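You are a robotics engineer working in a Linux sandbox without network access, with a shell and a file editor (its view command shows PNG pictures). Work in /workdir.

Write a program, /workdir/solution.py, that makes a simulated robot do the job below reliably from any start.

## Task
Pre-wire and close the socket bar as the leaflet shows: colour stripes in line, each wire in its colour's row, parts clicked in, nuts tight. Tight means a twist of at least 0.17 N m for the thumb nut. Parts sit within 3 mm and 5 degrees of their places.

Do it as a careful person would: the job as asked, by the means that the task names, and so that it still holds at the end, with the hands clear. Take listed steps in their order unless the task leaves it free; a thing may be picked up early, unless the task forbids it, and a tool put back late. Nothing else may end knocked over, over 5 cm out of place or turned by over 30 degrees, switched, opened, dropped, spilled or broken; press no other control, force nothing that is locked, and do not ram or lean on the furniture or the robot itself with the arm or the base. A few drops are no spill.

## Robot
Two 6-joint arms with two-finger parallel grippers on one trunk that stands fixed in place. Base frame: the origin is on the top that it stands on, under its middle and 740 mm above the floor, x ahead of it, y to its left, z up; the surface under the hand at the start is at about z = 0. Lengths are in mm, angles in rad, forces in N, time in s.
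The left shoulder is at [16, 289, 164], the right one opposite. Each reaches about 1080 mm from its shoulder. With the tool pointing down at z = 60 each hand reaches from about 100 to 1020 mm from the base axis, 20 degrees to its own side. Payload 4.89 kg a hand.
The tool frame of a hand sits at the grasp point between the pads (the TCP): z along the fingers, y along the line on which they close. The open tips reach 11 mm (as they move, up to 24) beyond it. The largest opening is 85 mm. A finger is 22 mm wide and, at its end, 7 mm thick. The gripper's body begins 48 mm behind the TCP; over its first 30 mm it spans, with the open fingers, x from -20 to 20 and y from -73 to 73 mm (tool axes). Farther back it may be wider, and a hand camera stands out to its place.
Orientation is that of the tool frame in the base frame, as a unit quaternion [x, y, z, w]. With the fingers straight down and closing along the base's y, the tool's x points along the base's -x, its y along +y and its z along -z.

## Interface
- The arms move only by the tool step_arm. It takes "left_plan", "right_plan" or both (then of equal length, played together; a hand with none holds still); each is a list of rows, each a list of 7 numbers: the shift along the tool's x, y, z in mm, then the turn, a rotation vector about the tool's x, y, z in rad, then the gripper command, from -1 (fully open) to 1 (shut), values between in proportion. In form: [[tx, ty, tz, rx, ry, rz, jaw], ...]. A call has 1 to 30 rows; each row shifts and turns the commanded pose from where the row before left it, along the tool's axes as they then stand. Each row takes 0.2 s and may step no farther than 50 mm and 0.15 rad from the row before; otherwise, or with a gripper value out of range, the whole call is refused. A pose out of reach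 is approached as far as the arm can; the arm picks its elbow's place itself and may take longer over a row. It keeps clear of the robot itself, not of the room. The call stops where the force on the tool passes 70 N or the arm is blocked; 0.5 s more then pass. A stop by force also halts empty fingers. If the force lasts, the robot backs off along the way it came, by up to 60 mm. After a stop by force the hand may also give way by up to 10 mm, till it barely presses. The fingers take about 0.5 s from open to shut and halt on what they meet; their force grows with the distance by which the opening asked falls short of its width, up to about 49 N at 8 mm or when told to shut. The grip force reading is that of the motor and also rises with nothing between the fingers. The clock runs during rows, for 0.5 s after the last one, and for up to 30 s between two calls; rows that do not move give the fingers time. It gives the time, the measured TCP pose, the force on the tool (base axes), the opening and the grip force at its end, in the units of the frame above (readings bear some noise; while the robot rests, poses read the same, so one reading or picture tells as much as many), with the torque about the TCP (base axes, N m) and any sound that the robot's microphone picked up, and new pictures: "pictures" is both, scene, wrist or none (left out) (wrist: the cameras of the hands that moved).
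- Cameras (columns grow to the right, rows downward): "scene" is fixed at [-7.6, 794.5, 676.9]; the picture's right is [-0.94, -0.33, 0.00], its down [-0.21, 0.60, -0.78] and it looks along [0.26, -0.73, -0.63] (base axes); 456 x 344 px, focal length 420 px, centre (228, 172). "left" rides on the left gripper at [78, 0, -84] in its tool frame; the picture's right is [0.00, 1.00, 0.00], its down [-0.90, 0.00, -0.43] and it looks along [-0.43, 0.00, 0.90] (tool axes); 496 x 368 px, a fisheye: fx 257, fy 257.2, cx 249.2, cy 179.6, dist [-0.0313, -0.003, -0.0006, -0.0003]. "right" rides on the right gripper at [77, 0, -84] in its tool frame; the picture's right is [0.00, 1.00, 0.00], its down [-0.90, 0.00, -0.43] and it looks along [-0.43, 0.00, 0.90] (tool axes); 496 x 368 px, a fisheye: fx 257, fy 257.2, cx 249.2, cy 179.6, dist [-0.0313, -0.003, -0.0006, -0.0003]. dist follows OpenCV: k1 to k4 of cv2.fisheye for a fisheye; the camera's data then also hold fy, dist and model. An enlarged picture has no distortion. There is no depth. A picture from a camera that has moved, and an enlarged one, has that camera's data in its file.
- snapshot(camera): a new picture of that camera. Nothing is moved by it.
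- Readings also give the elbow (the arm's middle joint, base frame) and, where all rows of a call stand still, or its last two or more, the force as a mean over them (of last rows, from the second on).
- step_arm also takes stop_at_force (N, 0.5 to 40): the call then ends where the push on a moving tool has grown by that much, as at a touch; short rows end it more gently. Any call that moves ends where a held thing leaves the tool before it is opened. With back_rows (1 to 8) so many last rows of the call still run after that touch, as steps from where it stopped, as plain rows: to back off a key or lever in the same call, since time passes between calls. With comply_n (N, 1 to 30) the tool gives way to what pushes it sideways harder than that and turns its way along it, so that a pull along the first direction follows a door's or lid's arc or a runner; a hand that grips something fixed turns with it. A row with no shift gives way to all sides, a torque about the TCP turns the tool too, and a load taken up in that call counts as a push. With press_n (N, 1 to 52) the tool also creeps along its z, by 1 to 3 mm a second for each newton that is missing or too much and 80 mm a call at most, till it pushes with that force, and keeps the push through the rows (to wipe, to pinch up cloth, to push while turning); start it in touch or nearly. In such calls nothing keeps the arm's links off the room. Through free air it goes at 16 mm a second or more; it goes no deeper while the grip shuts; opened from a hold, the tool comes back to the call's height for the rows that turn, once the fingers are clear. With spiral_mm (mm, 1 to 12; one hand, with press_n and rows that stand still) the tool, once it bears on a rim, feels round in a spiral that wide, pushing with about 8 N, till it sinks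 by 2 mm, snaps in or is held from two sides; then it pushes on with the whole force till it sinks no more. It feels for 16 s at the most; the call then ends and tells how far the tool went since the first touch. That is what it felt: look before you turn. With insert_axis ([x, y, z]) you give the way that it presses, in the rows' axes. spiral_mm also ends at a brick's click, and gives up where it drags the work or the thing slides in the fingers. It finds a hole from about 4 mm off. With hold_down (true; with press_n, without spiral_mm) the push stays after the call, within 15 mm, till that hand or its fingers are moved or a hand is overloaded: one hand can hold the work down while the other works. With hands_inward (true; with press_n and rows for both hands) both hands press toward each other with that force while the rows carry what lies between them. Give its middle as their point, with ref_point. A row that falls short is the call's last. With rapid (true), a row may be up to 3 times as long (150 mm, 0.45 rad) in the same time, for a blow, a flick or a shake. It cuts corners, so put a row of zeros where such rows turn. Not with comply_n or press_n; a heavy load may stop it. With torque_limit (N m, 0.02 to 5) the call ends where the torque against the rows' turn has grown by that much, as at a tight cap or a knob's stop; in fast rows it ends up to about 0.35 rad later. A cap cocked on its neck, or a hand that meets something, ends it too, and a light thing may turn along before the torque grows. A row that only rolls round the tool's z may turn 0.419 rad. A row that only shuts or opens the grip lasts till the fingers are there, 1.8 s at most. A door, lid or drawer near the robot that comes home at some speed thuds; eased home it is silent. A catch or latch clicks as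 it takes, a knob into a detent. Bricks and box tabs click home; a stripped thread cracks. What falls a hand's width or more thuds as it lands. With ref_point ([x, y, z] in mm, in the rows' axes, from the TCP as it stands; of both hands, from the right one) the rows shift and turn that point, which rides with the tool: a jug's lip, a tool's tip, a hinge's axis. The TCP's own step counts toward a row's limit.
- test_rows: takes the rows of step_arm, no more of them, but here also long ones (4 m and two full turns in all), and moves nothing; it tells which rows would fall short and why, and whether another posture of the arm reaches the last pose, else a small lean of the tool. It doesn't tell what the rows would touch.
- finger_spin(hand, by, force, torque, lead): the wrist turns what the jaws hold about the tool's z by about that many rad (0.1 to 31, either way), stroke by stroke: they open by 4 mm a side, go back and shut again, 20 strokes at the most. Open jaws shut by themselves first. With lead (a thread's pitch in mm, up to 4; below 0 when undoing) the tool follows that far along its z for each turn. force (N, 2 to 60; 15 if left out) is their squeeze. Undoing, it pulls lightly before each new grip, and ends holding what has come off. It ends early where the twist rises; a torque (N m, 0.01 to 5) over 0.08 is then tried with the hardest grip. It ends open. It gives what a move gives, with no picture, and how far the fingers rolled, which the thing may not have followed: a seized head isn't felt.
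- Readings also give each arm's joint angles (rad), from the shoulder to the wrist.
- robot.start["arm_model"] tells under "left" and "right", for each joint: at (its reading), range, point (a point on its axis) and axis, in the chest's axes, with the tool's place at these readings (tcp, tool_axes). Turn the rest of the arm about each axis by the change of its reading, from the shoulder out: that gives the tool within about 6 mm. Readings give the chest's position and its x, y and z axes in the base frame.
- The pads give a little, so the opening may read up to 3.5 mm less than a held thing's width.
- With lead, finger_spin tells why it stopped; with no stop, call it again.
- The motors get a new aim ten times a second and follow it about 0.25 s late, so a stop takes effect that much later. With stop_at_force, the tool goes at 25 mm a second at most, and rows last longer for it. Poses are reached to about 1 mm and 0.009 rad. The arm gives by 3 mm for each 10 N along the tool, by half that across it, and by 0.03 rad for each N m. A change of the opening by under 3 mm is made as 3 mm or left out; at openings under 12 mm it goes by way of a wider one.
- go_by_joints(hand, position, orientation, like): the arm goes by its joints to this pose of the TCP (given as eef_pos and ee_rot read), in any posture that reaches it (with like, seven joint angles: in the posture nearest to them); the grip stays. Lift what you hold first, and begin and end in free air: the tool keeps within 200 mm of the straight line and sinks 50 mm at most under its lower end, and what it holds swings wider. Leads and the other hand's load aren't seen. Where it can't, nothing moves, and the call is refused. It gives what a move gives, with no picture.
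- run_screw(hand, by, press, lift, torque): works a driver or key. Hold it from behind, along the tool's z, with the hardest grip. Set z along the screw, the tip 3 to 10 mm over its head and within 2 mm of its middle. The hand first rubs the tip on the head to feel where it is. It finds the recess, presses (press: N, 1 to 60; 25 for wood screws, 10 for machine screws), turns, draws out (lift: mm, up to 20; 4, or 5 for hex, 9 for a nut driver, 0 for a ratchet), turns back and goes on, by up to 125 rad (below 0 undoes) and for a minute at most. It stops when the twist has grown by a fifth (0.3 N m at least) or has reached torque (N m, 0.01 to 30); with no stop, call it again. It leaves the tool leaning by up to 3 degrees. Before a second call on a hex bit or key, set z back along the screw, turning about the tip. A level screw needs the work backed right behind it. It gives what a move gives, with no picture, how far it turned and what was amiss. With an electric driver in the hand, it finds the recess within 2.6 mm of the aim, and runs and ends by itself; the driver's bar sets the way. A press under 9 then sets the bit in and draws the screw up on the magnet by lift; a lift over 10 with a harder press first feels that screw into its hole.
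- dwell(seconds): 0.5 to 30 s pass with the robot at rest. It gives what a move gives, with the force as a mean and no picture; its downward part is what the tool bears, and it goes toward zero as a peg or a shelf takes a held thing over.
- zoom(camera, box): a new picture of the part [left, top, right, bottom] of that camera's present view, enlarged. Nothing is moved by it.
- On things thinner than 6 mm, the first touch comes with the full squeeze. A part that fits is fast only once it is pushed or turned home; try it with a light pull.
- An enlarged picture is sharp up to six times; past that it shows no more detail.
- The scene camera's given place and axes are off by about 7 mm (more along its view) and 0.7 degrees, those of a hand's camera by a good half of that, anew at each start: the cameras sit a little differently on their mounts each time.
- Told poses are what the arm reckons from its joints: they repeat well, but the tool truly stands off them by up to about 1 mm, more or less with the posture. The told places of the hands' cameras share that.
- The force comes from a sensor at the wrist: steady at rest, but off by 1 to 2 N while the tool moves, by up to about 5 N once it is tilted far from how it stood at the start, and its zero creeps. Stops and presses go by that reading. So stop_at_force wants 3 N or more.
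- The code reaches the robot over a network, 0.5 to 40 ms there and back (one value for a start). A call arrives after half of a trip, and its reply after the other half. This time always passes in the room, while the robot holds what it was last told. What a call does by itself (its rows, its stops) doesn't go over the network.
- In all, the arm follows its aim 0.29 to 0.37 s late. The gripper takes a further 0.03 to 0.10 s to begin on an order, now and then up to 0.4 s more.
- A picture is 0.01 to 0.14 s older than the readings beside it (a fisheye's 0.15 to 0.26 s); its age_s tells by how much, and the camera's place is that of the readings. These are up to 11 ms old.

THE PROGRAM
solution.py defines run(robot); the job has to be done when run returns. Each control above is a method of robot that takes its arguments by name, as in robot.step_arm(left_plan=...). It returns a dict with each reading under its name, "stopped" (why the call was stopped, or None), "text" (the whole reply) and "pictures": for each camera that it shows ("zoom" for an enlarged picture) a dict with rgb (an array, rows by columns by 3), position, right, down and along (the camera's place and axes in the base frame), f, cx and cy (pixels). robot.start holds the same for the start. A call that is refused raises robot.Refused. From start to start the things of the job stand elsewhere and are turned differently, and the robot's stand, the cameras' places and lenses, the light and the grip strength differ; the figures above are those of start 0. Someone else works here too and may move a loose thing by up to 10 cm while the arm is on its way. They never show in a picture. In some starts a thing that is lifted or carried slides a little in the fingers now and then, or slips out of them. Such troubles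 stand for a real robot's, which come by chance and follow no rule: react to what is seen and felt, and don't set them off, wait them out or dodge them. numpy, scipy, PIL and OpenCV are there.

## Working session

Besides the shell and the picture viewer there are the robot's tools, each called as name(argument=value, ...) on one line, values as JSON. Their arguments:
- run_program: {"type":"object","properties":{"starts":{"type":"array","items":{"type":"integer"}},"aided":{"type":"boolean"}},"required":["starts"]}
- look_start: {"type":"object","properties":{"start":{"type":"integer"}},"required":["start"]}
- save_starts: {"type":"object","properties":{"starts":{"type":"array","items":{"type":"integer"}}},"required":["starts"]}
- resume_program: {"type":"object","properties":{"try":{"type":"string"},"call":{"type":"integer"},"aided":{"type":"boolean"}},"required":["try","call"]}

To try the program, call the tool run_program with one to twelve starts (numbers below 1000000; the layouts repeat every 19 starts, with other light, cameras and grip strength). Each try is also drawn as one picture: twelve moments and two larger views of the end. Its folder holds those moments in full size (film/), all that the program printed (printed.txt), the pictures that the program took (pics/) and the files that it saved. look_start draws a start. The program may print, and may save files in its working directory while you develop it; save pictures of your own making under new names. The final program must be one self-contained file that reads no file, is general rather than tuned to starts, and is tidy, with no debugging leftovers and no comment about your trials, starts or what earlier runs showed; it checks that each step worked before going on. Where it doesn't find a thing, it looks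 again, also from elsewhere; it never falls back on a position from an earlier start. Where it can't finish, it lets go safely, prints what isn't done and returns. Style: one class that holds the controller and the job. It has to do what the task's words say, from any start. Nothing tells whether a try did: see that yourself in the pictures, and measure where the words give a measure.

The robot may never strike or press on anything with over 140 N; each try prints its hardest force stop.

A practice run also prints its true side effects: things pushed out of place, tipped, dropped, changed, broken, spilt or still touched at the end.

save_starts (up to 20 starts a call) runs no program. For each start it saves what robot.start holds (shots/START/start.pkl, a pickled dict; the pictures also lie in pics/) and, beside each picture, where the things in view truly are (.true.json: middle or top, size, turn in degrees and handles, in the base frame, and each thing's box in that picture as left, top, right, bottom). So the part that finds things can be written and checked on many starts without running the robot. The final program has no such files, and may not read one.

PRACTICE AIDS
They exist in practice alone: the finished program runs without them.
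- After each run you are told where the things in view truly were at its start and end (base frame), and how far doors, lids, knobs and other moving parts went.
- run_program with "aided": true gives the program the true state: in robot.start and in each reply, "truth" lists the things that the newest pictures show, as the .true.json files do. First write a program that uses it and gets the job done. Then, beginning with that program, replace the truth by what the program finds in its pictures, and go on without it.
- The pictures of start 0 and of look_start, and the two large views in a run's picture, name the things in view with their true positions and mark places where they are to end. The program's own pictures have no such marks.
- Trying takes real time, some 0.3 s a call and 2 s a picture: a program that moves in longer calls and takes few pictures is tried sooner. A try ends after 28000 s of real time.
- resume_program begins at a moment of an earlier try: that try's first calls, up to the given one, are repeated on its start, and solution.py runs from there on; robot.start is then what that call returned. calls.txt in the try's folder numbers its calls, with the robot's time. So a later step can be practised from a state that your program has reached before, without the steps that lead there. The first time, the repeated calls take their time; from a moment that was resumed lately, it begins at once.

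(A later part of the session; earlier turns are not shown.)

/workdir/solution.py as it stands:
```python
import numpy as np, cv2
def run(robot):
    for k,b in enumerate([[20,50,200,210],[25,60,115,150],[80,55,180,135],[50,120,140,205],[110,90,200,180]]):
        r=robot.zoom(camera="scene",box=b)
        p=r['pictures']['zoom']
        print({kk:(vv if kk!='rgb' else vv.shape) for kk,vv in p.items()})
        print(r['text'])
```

View /workdir/dev/a.png

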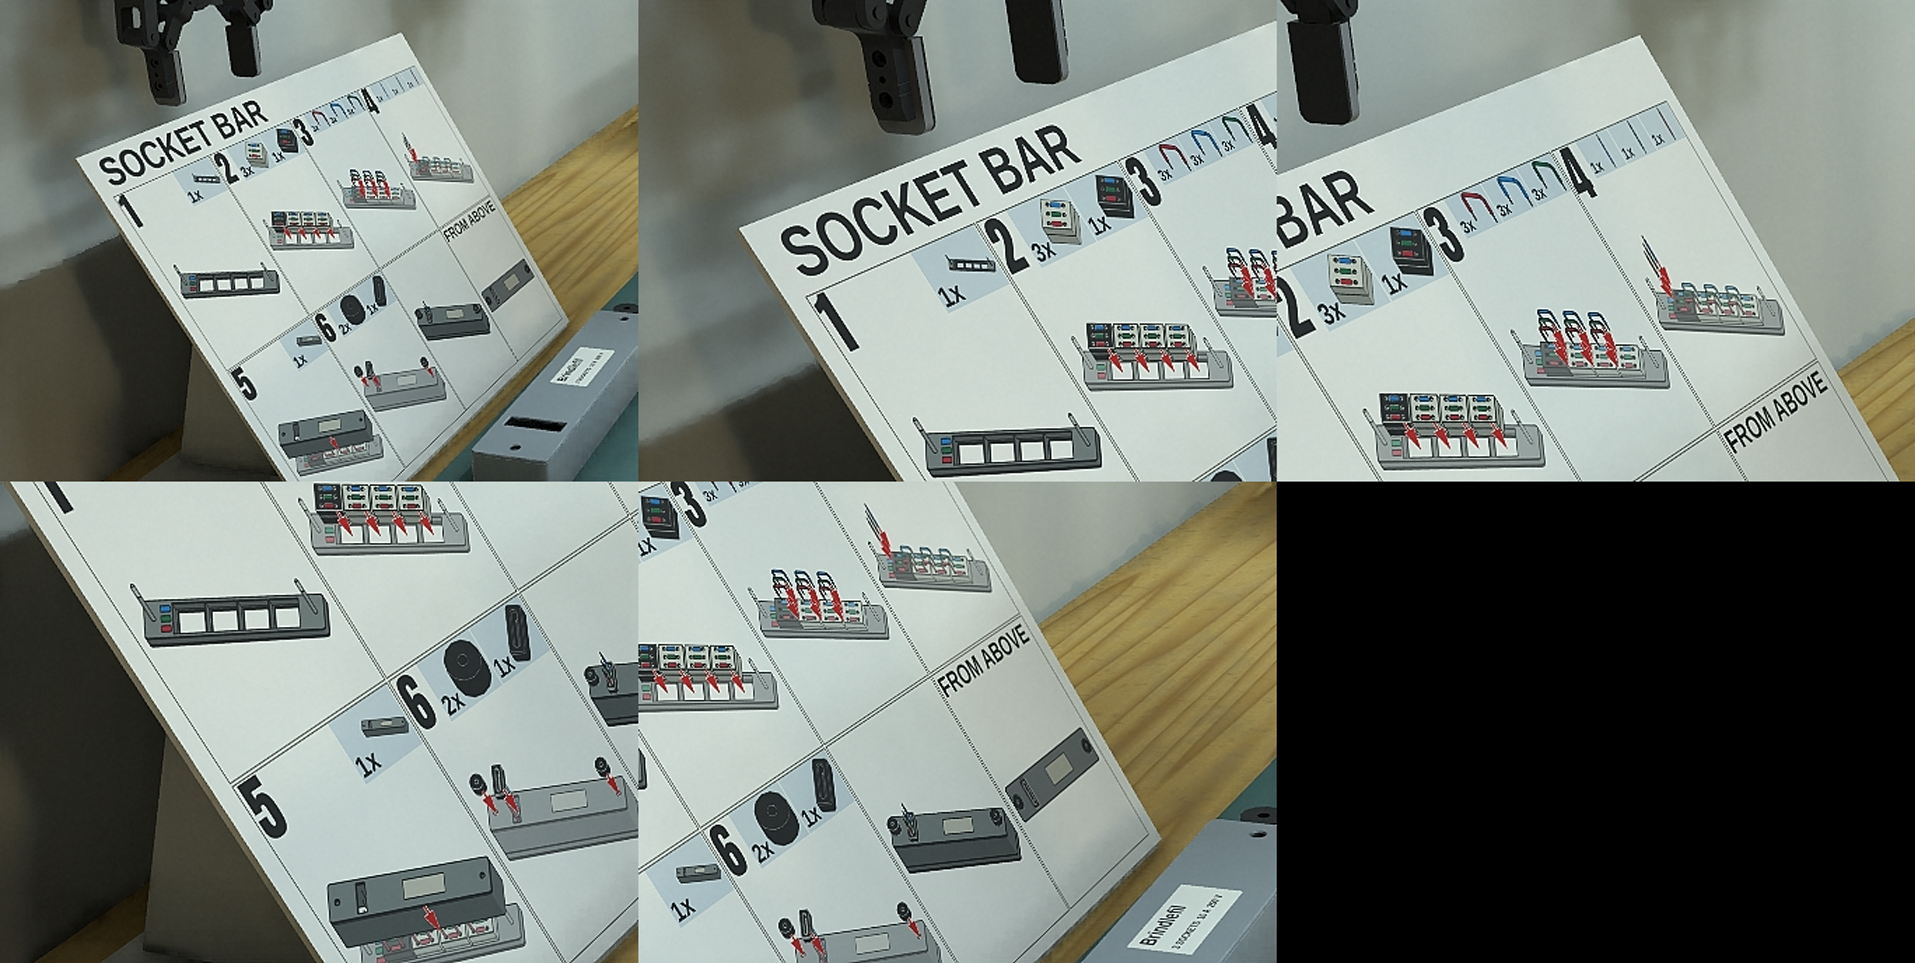

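View /workdir/runs/003_start8/film.png

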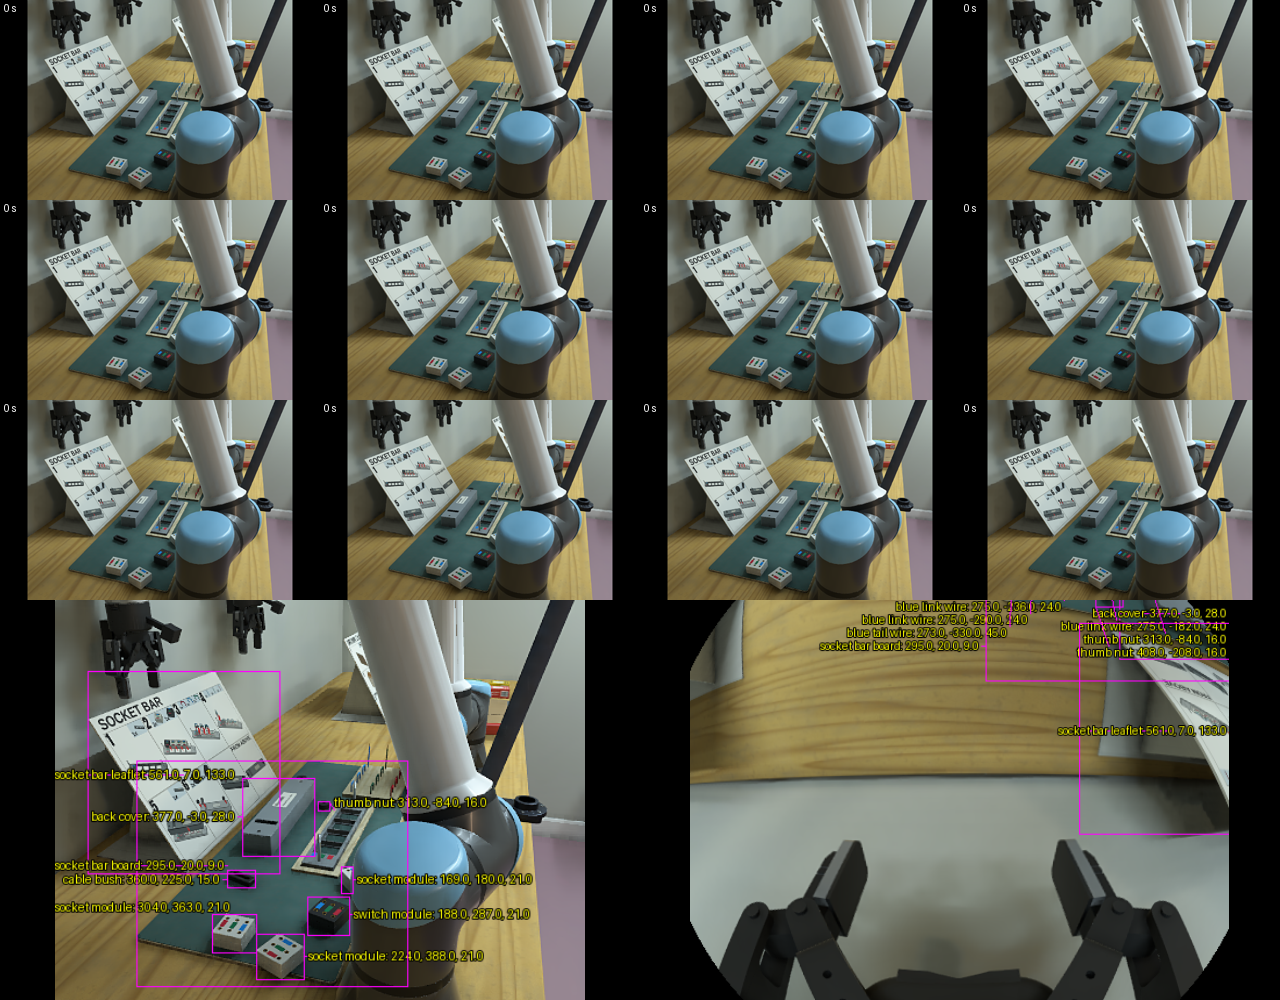

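```bash
cd /workdir; cat > dev/base.py <<'E'
import numpy as np, cv2, pickle, time
from scipy.spatial.transform import Rotation as Rot
def down(yaw=0.0, pitch=0.0):
    return Rot.from_euler('z',yaw).as_matrix()@np.diag([-1.,1.,-1.])@Rot.from_euler('y',pitch).as_matrix()
class B:
    def __init__(s,robot):
        s.robot=robot; s.r=robot.start; s.jaw={'left':-1.,'right':-1.}; s.n=0
    def pose(s,h):
        return np.array(s.r[h+'_eef_pos'],float), Rot.from_quat(s.r[h+'_ee_rot']).as_matrix()
    def rows(s,h,p,R,jaw=None,step=45,turn=0.14,p0=None,R0=None):
        if p0 is None: p0,R0=s.pose(h)
        if jaw is not None: s.jaw[h]=jaw
        rv=Rot.from_matrix(R0.T@R).as_rotvec()
        n=int(max(1,np.ceil(np.linalg.norm(p-p0)/step),np.ceil(np.linalg.norm(rv)/turn)))
        out=[]
        for i in range(n):
            Ri=R0@Rot.from_rotvec(rv*i/n).as_matrix()
            out.append([*(Ri.T@(p-p0)/n),*(rv/n),s.jaw[h]])
        return [[float(v) for v in r] for r in out]
    def step(s,h,rows,**k):
        while rows:
            s.r=s.robot.step_arm(**{h+'_plan':rows[:30]},**k); rows=rows[30:]
        return s.r
    def move(s,h,p,R=None,jaw=None,step=45,**k):
        if R is None: R=s.pose(h)[1]
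        s.step(h,s.rows(h,np.array(p,float),R,jaw,step),**k)
        s.show(h,p)
        return s.r
    def show(s,h,p=None):
        r=s.r
        print(round(r['time'],1),h,None if p is None else np.round(p,1),r[h+'_eef_pos'],r[h+'_ee_rot'],'F',r[h+'_ft_force'],'M',r[h+'_moment'],'o',r[h+'_opening'],r[h+'_grip_force'],r['stopped'],{k:v for k,v in r.items() if 'sound' in k or 'heard' in k})
    def snap(s,h,name):
        r=s.robot.snapshot(camera=h); p=r['pictures'][h]
        pickle.dump((p,s.pose(h),r.get('truth')),open(name+'.pkl','wb')); return p
    def zoom(s,h,box,name):
        r=s.robot.zoom(camera=h,box=[int(b) for b in box]); p=r['pictures']['zoom']
        pickle.dump((p,s.pose(h),r.get('truth')),open(name+'.pkl','wb')); return p
def proj(p,X):
    X=np.atleast_2d(X)-p['position']; x,y,z=X@p['right'],X@p['down'],X@p['along']
    if p.get('model')=='fisheye':
        r=np.hypot(x,y)+1e-9; t=np.arctan2(r,z); k=p['dist']
        d=t*(1+k[0]*t**2+k[1]*t**4+k[2]*t**6+k[3]*t**8)
        return np.c_[p['cx']+p['f']*d*x/r,p['cy']+p['fy']*d*y/r]
    return np.c_[p['cx']+p['f']*x/z,p['cy']+p['f']*y/z]
def ortho(p,c,z,w,h,res):
    """rows run along -x, columns along -y"""
    xs=c[0]+(h/2-np.arange(int(h/res))*res); ys=c[1]+(w/2-np.arange(int(w/res))*res)
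    X,Y=np.meshgrid(xs,ys,indexing='ij')
    uv=proj(p,np.c_[X.ravel(),Y.ravel(),np.full(X.size,z)]).astype(np.float32)
    return cv2.remap(p['rgb'],uv[:,0].reshape(X.shape),uv[:,1].reshape(X.shape),cv2.INTER_CUBIC)
E
cat dev/base.py > solution.py; cat >> solution.py <<'E'
def run(robot):
    b=B(robot); t=time.time()
    print(robot.start.get('truth'))
    def look(h,tgt,dist,name,yaw=0,pitch=0.0,zs=()):
        R=down(yaw,pitch)
        al=R@np.array([-.43,0,.903]); cam=np.array(tgt)-al*dist
        b.move(h,cam-R@np.array([78,0,-84.]),R)
        p=b.snap(h,name)
        for i,(X,w) in enumerate(zs):
            u,v=proj(p,X)[0]
            b.zoom(h,[u-w,v-w*.74,u+w,v+w*.74],f'{name}_z{i}')
    b.move('left',[400,115,340],down())
    b.move('right',[400,-500,300],down())
    look('left',[290,0,20],380,'L_over',pitch=.44)
    print(b.r['text'])
    look('left',[290,50,20],200,'L_frame',pitch=0.44,zs=[([290,80,20],60),([290,20,20],60)])
    look('left',[290,50,20],220,'L_frame2',pitch=0.,zs=[([290,80,40],60),([290,20,20],60)])
    look('left',[290,-100,20],220,'L_frame3',pitch=0.,zs=[([290,-140,40],60)])
    look('left',[324,246,34],200,'L_mod',pitch=0.,zs=[([324,246,34],50),([216,264,34],50),([405,190,15],50)])
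    look('left',[324,246,34],200,'L_mod2',pitch=0.44,zs=[([324,246,34],50),([216,264,34],50),([405,190,15],50)])
    look('left',[450,100,49],220,'L_cov',pitch=0.,zs=[([465,110,49],60)])
    b.move('left',[400,300,340],down())
    look('right',[280,-300,30],250,'R_rack',pitch=0.,zs=[([280,-286,30],50),([280,-380,50],70),([380,-150,15],70)])
    look('right',[280,-300,30],250,'R_rack2',pitch=0.44,zs=[([280,-286,30],50),([280,-380,50],70)])
    print(time.time()-t)
E
```

```text
(no output)
```

run_program(starts=[0], aided=true)

```text
start 0: the program ran to its end; ended at 20 s after 38 calls; force stops 0; side effects: none; picture: runs/004_start0/film.png
truly, at the start (base frame, mm): back cover middle [469.0, 19.0, 28.0], turned -87.0 degrees; switch module middle [216.0, 264.0, 21.0], turned 23.0 degrees; socket module middle [199.0, 77.0, 21.0], turned 88.0 degrees; socket module middle [324.0, 246.0, 21.0], turned -41.0 degrees; socket module middle [206.0, 388.0, 13.0], turned -147.0 degrees; green link wire middle [280.0, -232.0, 24.0], turned -90.0 degrees; green link wire middle [280.0, -286.0, 24.0], turned -90.0 degrees; green link wire middle [280.0, -340.0, 24.0], turned -90.0 degrees; blue link wire middle [325.0, -232.0, 24.0], turned -90.0 degrees; blue link wire middle [325.0, -286.0, 24.0], turned -90.0 degrees; blue link wire middle [325.0, -340.0, 24.0], turned -90.0 degrees; red link wire middle [235.0, -232.0, 24.0], turned -90.0 degrees; red link wire middle [235.0, -286.0, 24.0], turned -90.0 degrees; red link wire middle [235.0, -340.0, 24.0], turned -90.0 degrees; red tail wire middle [233.0, -380.0, 45.0], turned -90.0 degrees; green tail wire middle [278.0, -380.0, 45.0], turned -90.0 degrees
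truly, at the end (base frame, mm): back cover middle [469.0, 19.0, 28.0], turned -87.0 degrees; switch module middle [216.0, 264.0, 21.0], turned 23.0 degrees; socket module middle [199.0, 77.0, 21.0], turned 88.0 degrees; socket module middle [324.0, 246.0, 21.0], turned -41.0 degrees; socket module middle [206.0, 388.0, 13.0], turned -147.0 degrees; green link wire middle [280.0, -232.0, 24.0], turned -90.0 degrees; green link wire middle [280.0, -286.0, 24.0], turned -90.0 degrees; green link wire middle [280.0, -340.0, 24.0], turned -90.0 degrees; blue link wire middle [325.0, -232.0, 24.0], turned -90.0 degrees; blue link wire middle [325.0, -286.0, 24.0], turned -90.0 degrees; blue link wire middle [325.0, -340.0, 24.0], turned -90.0 degrees; red link wire middle [235.0, -232.0, 24.0], turned -90.0 degrees; red link wire middle [235.0, -286.0, 24.0], turned -90.0 degrees; red link wire middle [235.0, -340.0, 24.0], turned -90.0 degrees; red tail wire middle [233.0, -380.0, 45.0], turned -90.0 degrees; green tail wire middle [278.0, -380.0, 45.0], turned -90.0 degrees
.0, 4.0, 75.0], 'yaw': -90.0, 'tilt': 4, 'foot_top_z': [8.0, 83.0]}]
1.5 left [400 115 340] [399.6, 115.8, 339.5] [0.0, 1.0, 0.0, 0.001] F [0.7, -0.2, -0.8] M [0.03, 0.12, 0.0] o 85.2 0.1 None {}
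2.9 right [ 400 -500  300] [399.9, -500.0, 299.2] [0.0, 1.0, 0.0, 0.003] F [0.6, 0.2, -0.1] M [-0.03, 0.08, 0.0] o 85.2 0.1 None {}
4.4 left [323.1   0.  290.8] [323.0, -1.0, 291.6] [0.001, 0.977, 0.003, -0.213] F [1.0, -0.2, 0.0] M [-0.03, 0.15, 0.01] o 85.2 0.0 None {}
time: 4.4
left_eef_pos: [323.0, -1.0, 291.6]
left_ee_rot: [0.001, 0.977, 0.003, -0.213]
left_ft_force: [1.0, -0.2, 0.0]
left_moment: [-0.03, 0.15, 0.01]
left_opening: 85.2
left_grip_force: 0.0
left_joint angles: [0.616, 0.134, 0.0, 1.534, 1.307, 1.332, 0.571]
left_elbow: [102.9, 380.9, 585.0]
right_eef_pos: [400.3, -500.2, 299.3]
right_ee_rot: [0.0, 1.0, 0.0, 0.0]
right_ft_force: [0.7, 0.1, 0.0]
right_moment: [0.0, 0.08, 0.0]
right_opening: 85.2
right_grip_force: 0.1
right_joint angles: [-0.625, -0.408, 0.0, 2.012, 1.604, 1.571, -0.625]
right_elbow: [-72.8, -316.2, 554.0]
left joints allow a turn about the tool's z of: [3.491, -2.443]
chest position: [-0.0, -0.0, 164.2]
chest axes: [[1.0, -0.0001, 0.0], [0.0001, 1.0, 0.0], [0.0, 0.0, 1.0]]
6.1 left [323.9  50.  110.8] [322.5, 49.6, 109.4] [-0.001, 0.975, -0.005, -0.222] F [-0.5, -0.5, 0.0] M [0.06, -0.06, -0.01] o 85.2 0.1 None {}
7.6 left [273.4  50.  134.7] [272.9, 50.2, 135.2] [0.0, 1.0, 0.002, 0.0] F [1.5, -0.2, -0.3] M [0.04, 0.22, 0.0] o 85.2 0.0 None {}
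9.1 left [ 273.4 -100.   134.7] [273.4, -101.0, 134.9] [0.0, 1.0, 0.004, 0.0] F [0.3, -0.2, -1.3] M [0.01, 0.06, -0.01] o 85.2 0.1 None {}
11.4 left [316.  246.  130.6] [316.2, 246.2, 127.1] [0.001, 1.0, -0.005, -0.001] F [-0.6, 0.1, -0.5] M [-0.02, -0.09, -0.01] o 85.2 0.1 None {}
12.9 left [357.9 246.  124.8] [357.6, 246.6, 124.9] [0.0, 0.976, 0.001, -0.217] F [-0.1, -0.2, -0.4] M [0.0, 0.03, 0.0] o 85.2 0.0 None {}
14.4 left [433.4 100.  163.7] [433.5, 100.4, 163.9] [0.001, 1.0, 0.002, -0.004] F [0.3, -0.2, -0.5] M [0.04, 0.04, -0.01] o 85.2 0.1 None {}
16.3 left [400 300 340] [398.3, 300.6, 339.0] [-0.003, 1.0, -0.003, 0.006] F [0.4, 0.6, 0.7] M [-0.08, 0.05, -0.02] o 85.2 0.2 None {}
18.3 right [ 250.5 -300.   171.8] [250.1, -300.1, 171.8] [0.0, 1.0, -0.002, 0.001] F [0.6, -0.5, 0.5] M [0.08, 0.09, -0.01] o 85.2 0.0 None {}
19.9 right [ 313.7 -300.   170.8] [314.2, -300.2, 170.6] [0.0, 0.976, 0.003, -0.218] F [-1.2, 0.9, 0.5] M [-0.14, -0.14, 0.02] o 85.2 0.0 None {}
24.478710889816284
```

```bash
cd /workdir; ls runs/004_start0 runs/004_start0/pics | head -80; cat > dev/sheet.py <<'E'
import sys,pickle,cv2,numpy as np,os
def load(f):
    if f.endswith('.pkl'):
        d=pickle.load(open(f,'rb')); p=d[0] if isinstance(d,tuple) else d
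        return p['rgb'][:,:,::-1].copy()
    return cv2.imread(f)
def sheet(fs,out='dev/a.png',cols=3,scale=1.3):
    ims=[]
    for f in fs:
        im=load(f) if isinstance(f,str) else f
        im=cv2.resize(im,None,fx=scale,fy=scale,interpolation=cv2.INTER_CUBIC)
        if isinstance(f,str): cv2.putText(im,os.path.basename(f)[:-4],(4,16),0,0.55,(255,0,255),2)
        ims.append(im)
    H=max(i.shape[0] for i in ims);W=max(i.shape[1] for i in ims)
    rows=(len(ims)+cols-1)//cols
    o=np.zeros((H*rows,W*cols,3),np.uint8)
    for k,i in enumerate(ims): o[k//cols*H:k//cols*H+i.shape[0],k%cols*W:k%cols*W+i.shape[1]]=i
    cv2.imwrite(out,o)
if __name__=='__main__':
    sheet(sys.argv[3:],cols=int(sys.argv[1]),scale=float(sys.argv[2]))
E
python3 dev/sheet.py 3 1.3 runs/004_start0/L_over.pkl runs/004_start0/L_frame*.pkl
```

```text
runs/004_start0:
L_cov.pkl
L_cov_z0.pkl
L_frame.pkl
L_frame2.pkl
L_frame2_z0.pkl
L_frame2_z1.pkl
L_frame3.pkl
L_frame3_z0.pkl
L_frame_z0.pkl
L_frame_z1.pkl
L_mod.pkl
L_mod2.pkl
L_mod2_z0.pkl
L_mod2_z1.pkl
L_mod2_z2.pkl
L_mod_z0.pkl
L_mod_z1.pkl
L_mod_z2.pkl
L_over.pkl
R_rack.pkl
R_rack2.pkl
R_rack2_z0.pkl
R_rack2_z1.pkl
R_rack_z0.pkl
R_rack_z1.pkl
R_rack_z2.pkl
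calls.txt
film
film.png
pics
printed.txt
solution.py

runs/004_start0/pics:
000_left.json
000_left.png
000_right.json
000_right.png
000_scene.json
000_scene.png
004_left.json
004_left.png
007_left.json
007_left.png
008_zoom.json
008_zoom.png
009_zoom.json
009_zoom.png
011_left.json
011_left.png
012_zoom.json
012_zoom.png
013_zoom.json
013_zoom.png
015_left.json
015_left.png
016_zoom.json
016_zoom.png
019_left.json
019_left.png
020_zoom.json
020_zoom.png
021_zoom.json
021_zoom.png
022_zoom.json
022_zoom.png
024_left.json
024_left.png
025_zoom.json
025_zoom.png
026_zoom.json
026_zoom.png
027_zoom.json
027_zoom.png
029_left.json
029_left.png
030_zoom.json
030_zoom.png
034_right.json
```

View /workdir/dev/a.png

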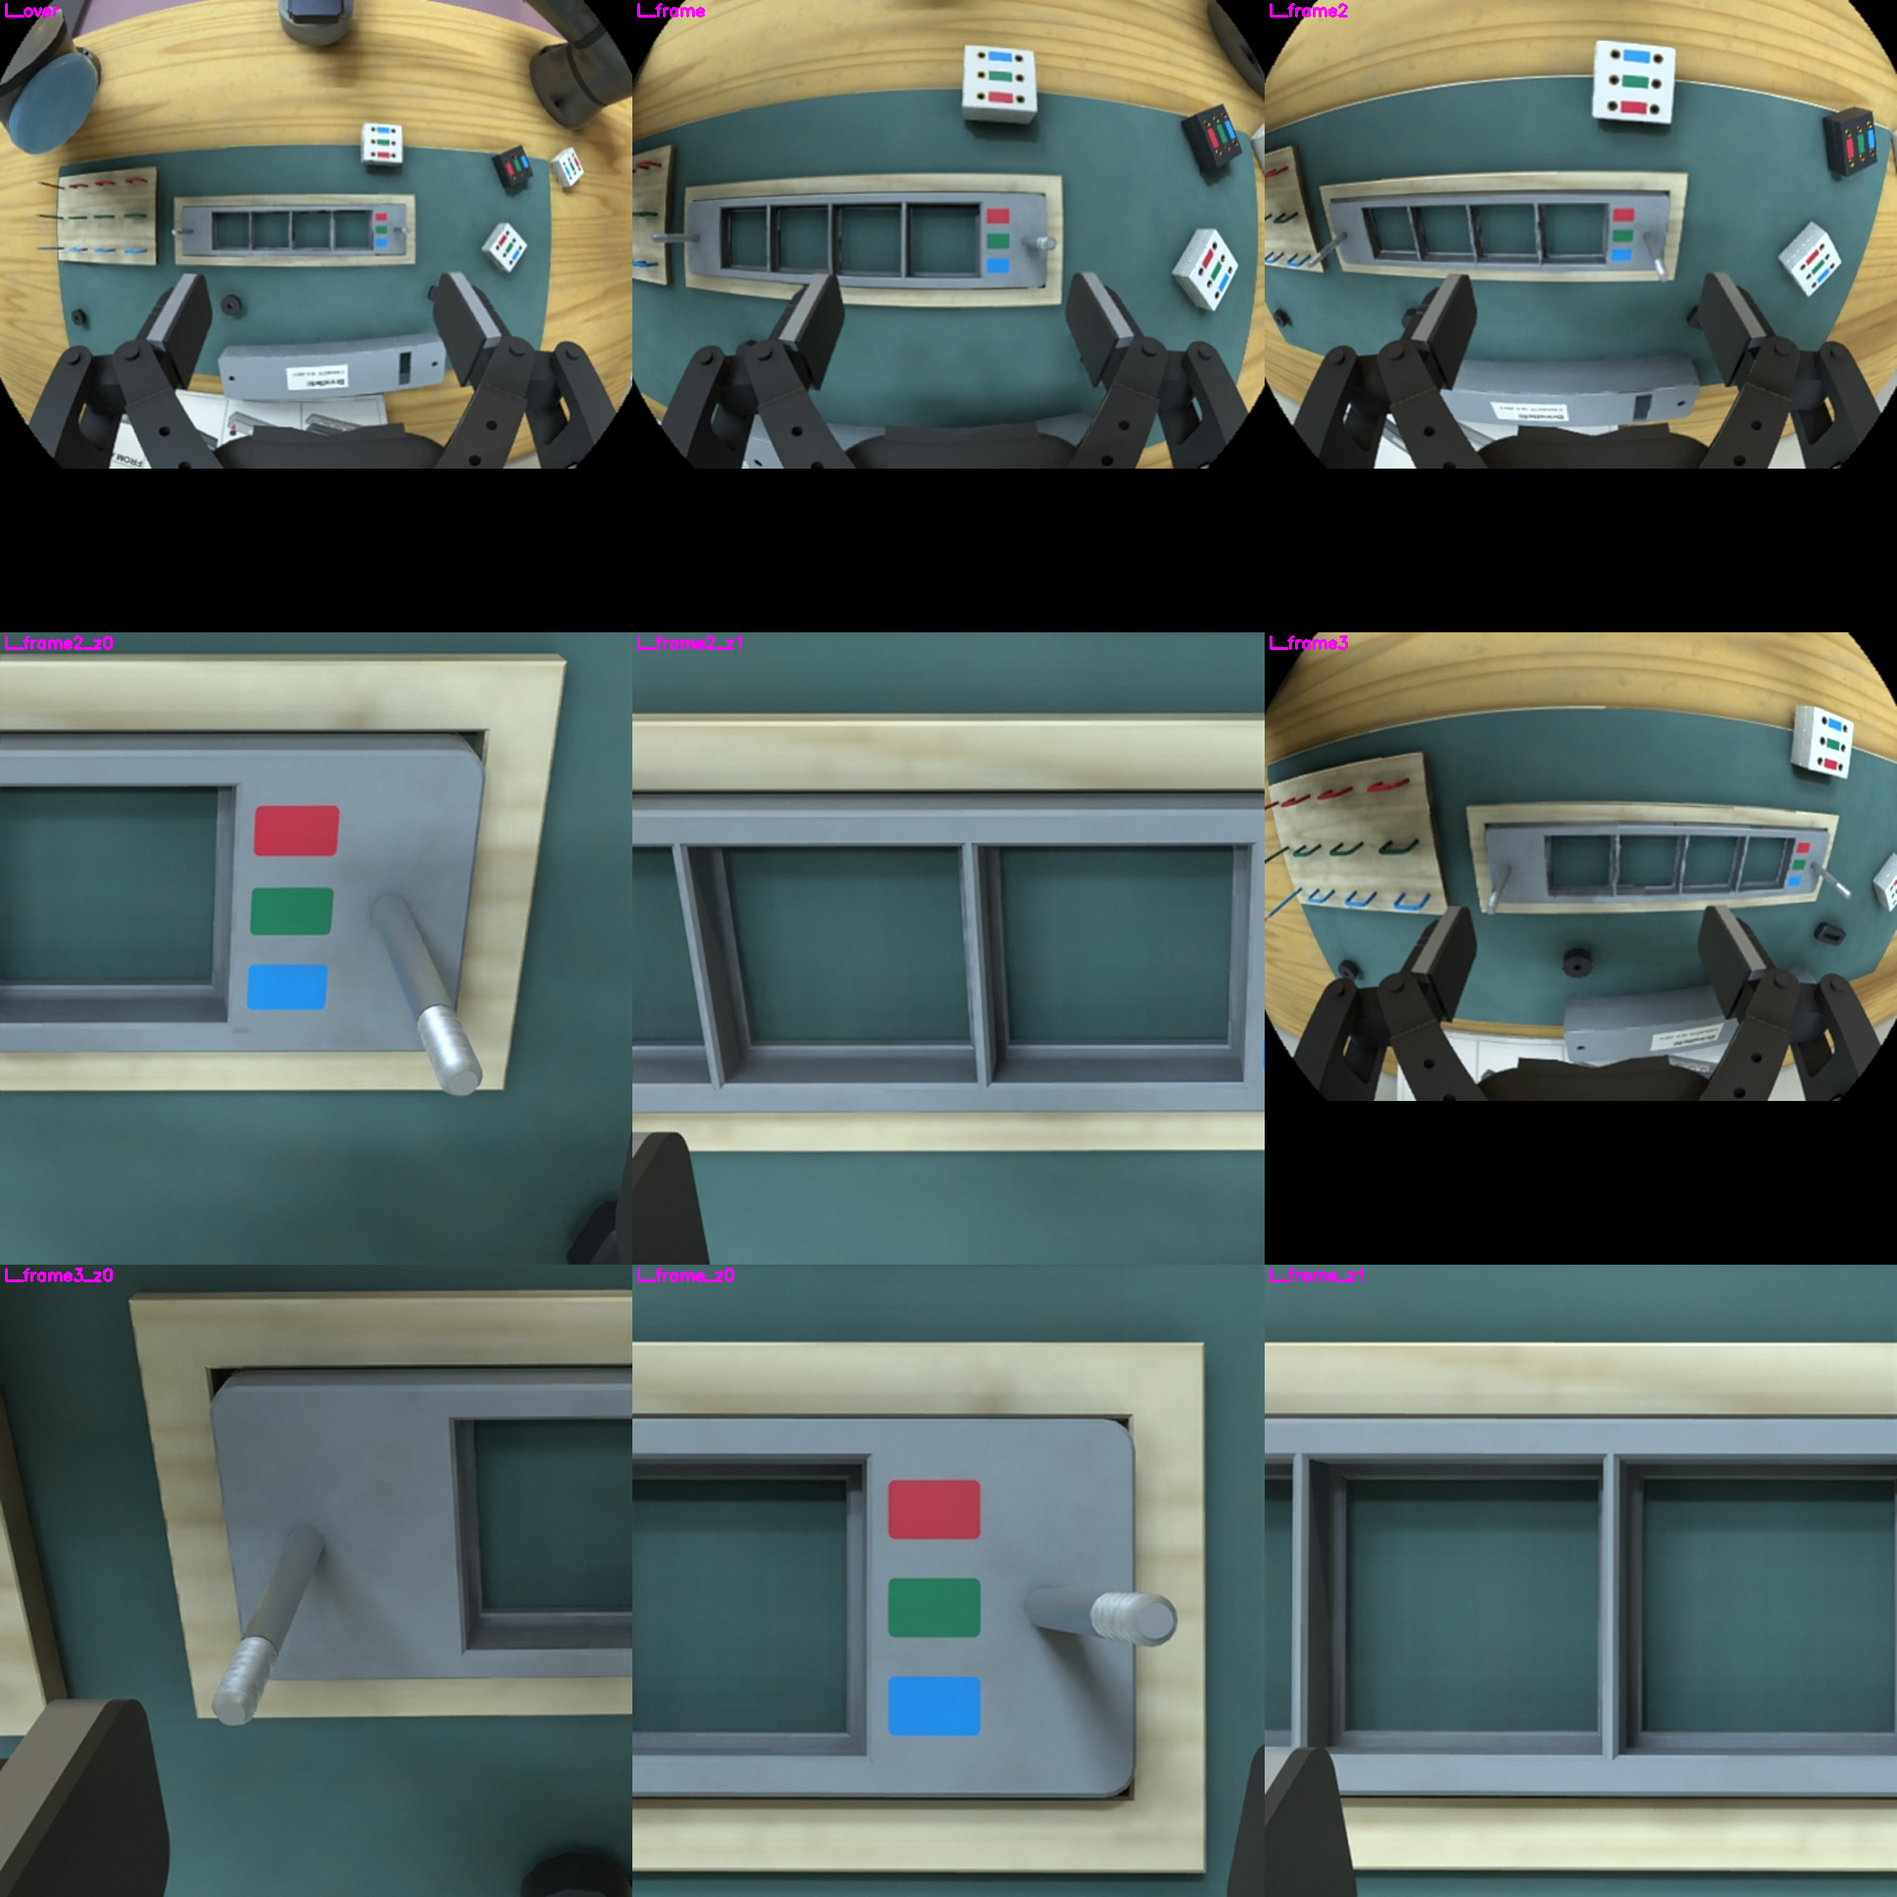

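```bash
cd /workdir; d=runs/004_start0; python3 dev/sheet.py 4 1.0 $d/L_mod_z*.pkl $d/L_mod2_z*.pkl $d/L_cov_z0.pkl $d/R_rack_z*.pkl $d/R_rack2_z*.pkl
```

```text
(no output)
```

View /workdir/dev/a.png

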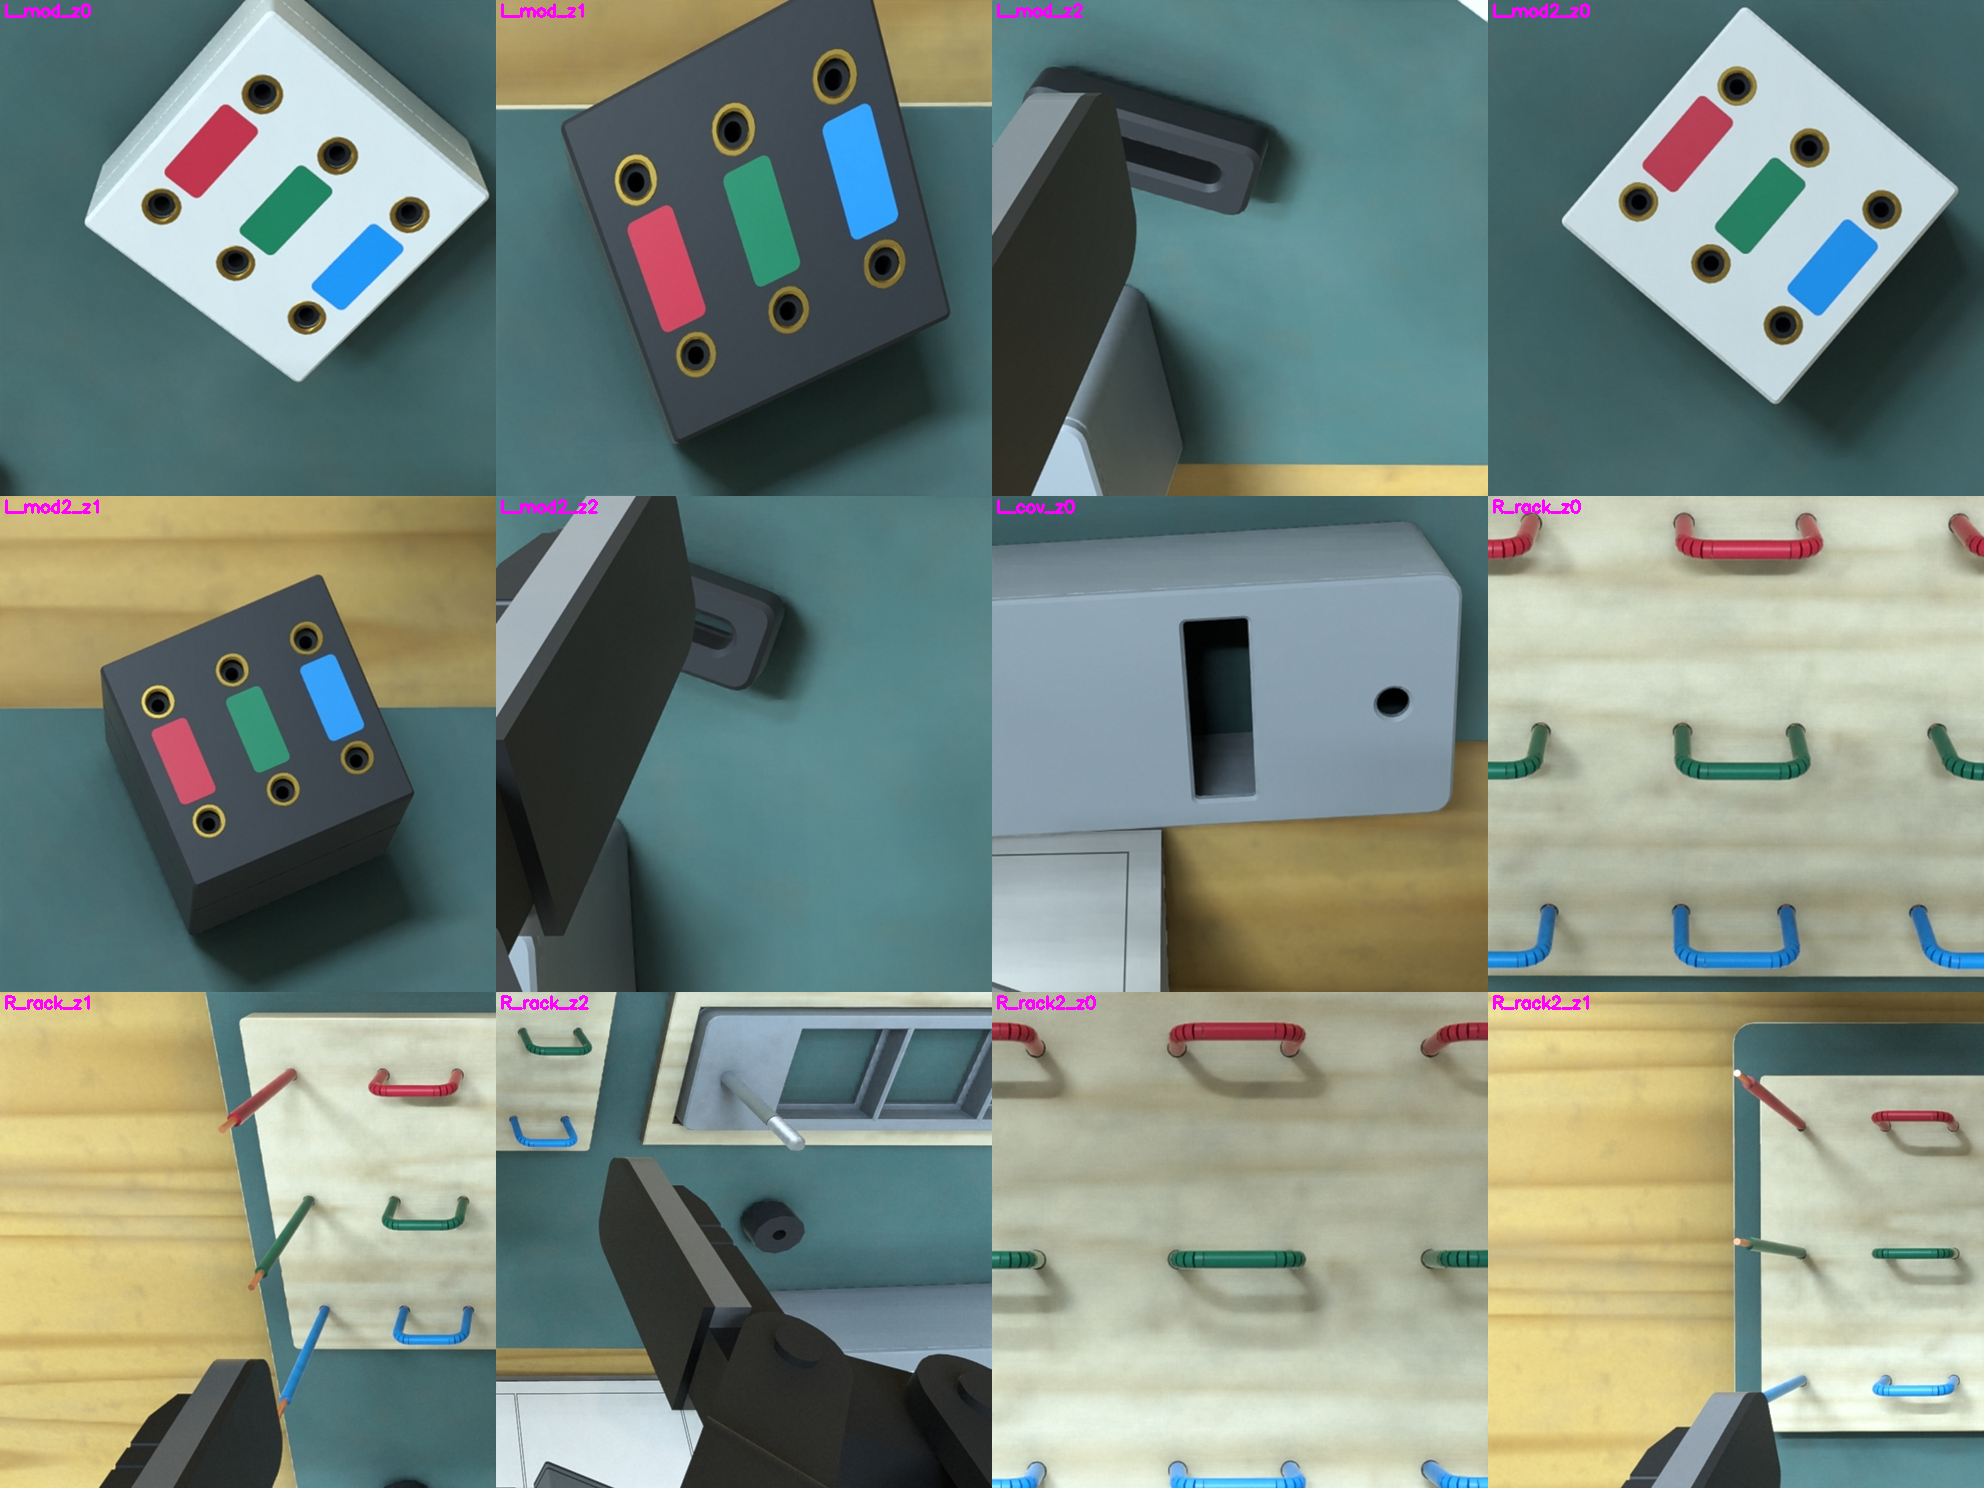

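```bash
cd /workdir; cat dev/base.py > solution.py; cat >> solution.py <<'E'
def run(robot):
    b=B(robot); t=time.time()
    log=open('log.txt','w')
    import sys; so=sys.stdout; sys.stdout=log
    def look(h,tgt,dist,name,yaw=0,pitch=0.0,zs=(),settle=False):
        R=down(yaw,pitch)
        al=R@np.array([-.43,0,.903]); cam=np.array(tgt)-al*dist
        b.move(h,cam-R@np.array([78,0,-84.]),R)
        for i in range(4 if settle else 1):
            b.r=robot.dwell(seconds=0.5); b.show(h)
        for i,bx in enumerate(zs):
            b.zoom(h,bx,f'{name}_z{i}')
    b.move('left',[400,215,340],down())
    b.move('right',[400,-400,300],down())
    for h in ('left','right'):
        k=0
        for yaw,pitch,d in [(0,0,200),(0,.44,200),(0,0,300),(.8,0,200),(1.57,0,200),(1.57,0,300),(1.57,.44,200),(-.8,0,200),(-1.57,0,200),(-1.57,.44,200),(-1.57,0,300)]:
            w=257*55/d
            look(h,[280,80,22],d,f'{h}{k:02d}',yaw,pitch,[[249-w,180-w,249+w,180+w]],settle=k<3); k+=1
        look(h,[280,-140,22],200,f'{h}far',0,0,[[249-70,180-70,249+70,180+70]])
        look(h,[280,-140,22],200,f'{h}far2',1.57,0,[[249-70,180-70,249+70,180+70]])
        look(h,[280,-140,22],200,f'{h}far3',-1.57,0,[[249-70,180-70,249+70,180+70]])
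        p,R=b.pose(h)
        print('small steps')
        for dx in (0.3,0.3,1,1,-1,-0.3,0,0):
            b.r=robot.step_arm(**{h+'_plan':[[dx,0,0,0,0,0,-1]]}); b.show(h)
            b.r=robot.dwell(seconds=0.5); b.show(h)
        b.zoom(h,[110,190,200,280],h+'_fl'); b.zoom(h,[300,190,390,280],h+'_fr')
        for j in (0,.5,.7,.8,.9,1,.9,.8,.7,.5):
            b.r=robot.step_arm(**{h+'_plan':[[0,0,0,0,0,0,j]]}); print(j,end=' ');b.show(h)
            if j==1: b.zoom(h,[190,170,310,290],h+'_fc')
        b.move(h,[400,400 if h=='left' else -400,340],down(),jaw=-1)
    print(robot.test_rows(left_plan=b.rows('left',np.array([184,409,30.]),down(),step=500,turn=1)))
    print(robot.test_rows(left_plan=b.rows('left',np.array([221,516,30.]),down(),step=500,turn=1)))
    print(robot.test_rows(right_plan=b.rows('right',np.array([184,409,130.]),down(),step=500,turn=1)))
    print(time.time()-t)
    sys.stdout=so; log.close()
E
```

```text
(no output)
```

run_program(starts=[0])

```text
start 0: the program ran to its end; ended at 167 s after 167 calls; force stops 0; side effects: none; picture: runs/005_start0/film.png
truly, at the start (base frame, mm): back cover middle [469.0, 19.0, 28.0], turned -87.0 degrees; switch module middle [216.0, 264.0, 21.0], turned 23.0 degrees; socket module middle [199.0, 77.0, 21.0], turned 88.0 degrees; socket module middle [324.0, 246.0, 21.0], turned -41.0 degrees; socket module middle [206.0, 388.0, 13.0], turned -147.0 degrees; green link wire middle [280.0, -232.0, 24.0], turned -90.0 degrees; green link wire middle [280.0, -286.0, 24.0], turned -90.0 degrees; green link wire middle [280.0, -340.0, 24.0], turned -90.0 degrees; blue link wire middle [325.0, -232.0, 24.0], turned -90.0 degrees; blue link wire middle [325.0, -286.0, 24.0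], turned -90.0 degrees; blue link wire middle [325.0, -340.0, 24.0], turned -90.0 degrees; red link wire middle [235.0, -232.0, 24.0], turned -90.0 degrees; red link wire middle [235.0, -286.0, 24.0], turned -90.0 degrees; red link wire middle [235.0, -340.0, 24.0], turned -90.0 degrees; red tail wire middle [233.0, -380.0, 45.0], turned -90.0 degrees; green tail wire middle [278.0, -380.0, 45.0], turned -90.0 degrees
truly, at the end (base frame, mm): back cover middle [469.0, 19.0, 28.0], turned -87.0 degrees; switch module middle [216.0, 264.0, 21.0], turned 23.0 degrees; socket module middle [199.0, 77.0, 21.0], turned 88.0 degrees; socket module middle [324.0, 246.0, 21.0], turned -41.0 degrees; socket module middle [206.0, 388.0, 13.0], turned -147.0 degrees; green link wire middle [280.0, -232.0, 24.0], turned -90.0 degrees; green link wire middle [280.0, -286.0, 24.0], turned -90.0 degrees; green link wire middle [280.0, -340.0, 24.0], turned -90.0 degrees; blue link wire middle [325.0, -232.0, 24.0], turned -90.0 degrees; blue link wire middle [325.0, -286.0, 24.0], turned -90.0 degrees; blue link wire middle [325.0, -340.0, 24.0], turned -90.0 degrees; red link wire middle [235.0, -232.0, 24.0], turned -90.0 degrees; red link wire middle [235.0, -286.0, 24.0], turned -90.0 degrees; red link wire middle [235.0, -340.0, 24.0], turned -90.0 degrees; red tail wire middle [233.0, -380.0, 45.0], turned -90.0 degrees; green tail wire middle [278.0, -380.0, 45.0], turned -90.0 degrees
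```

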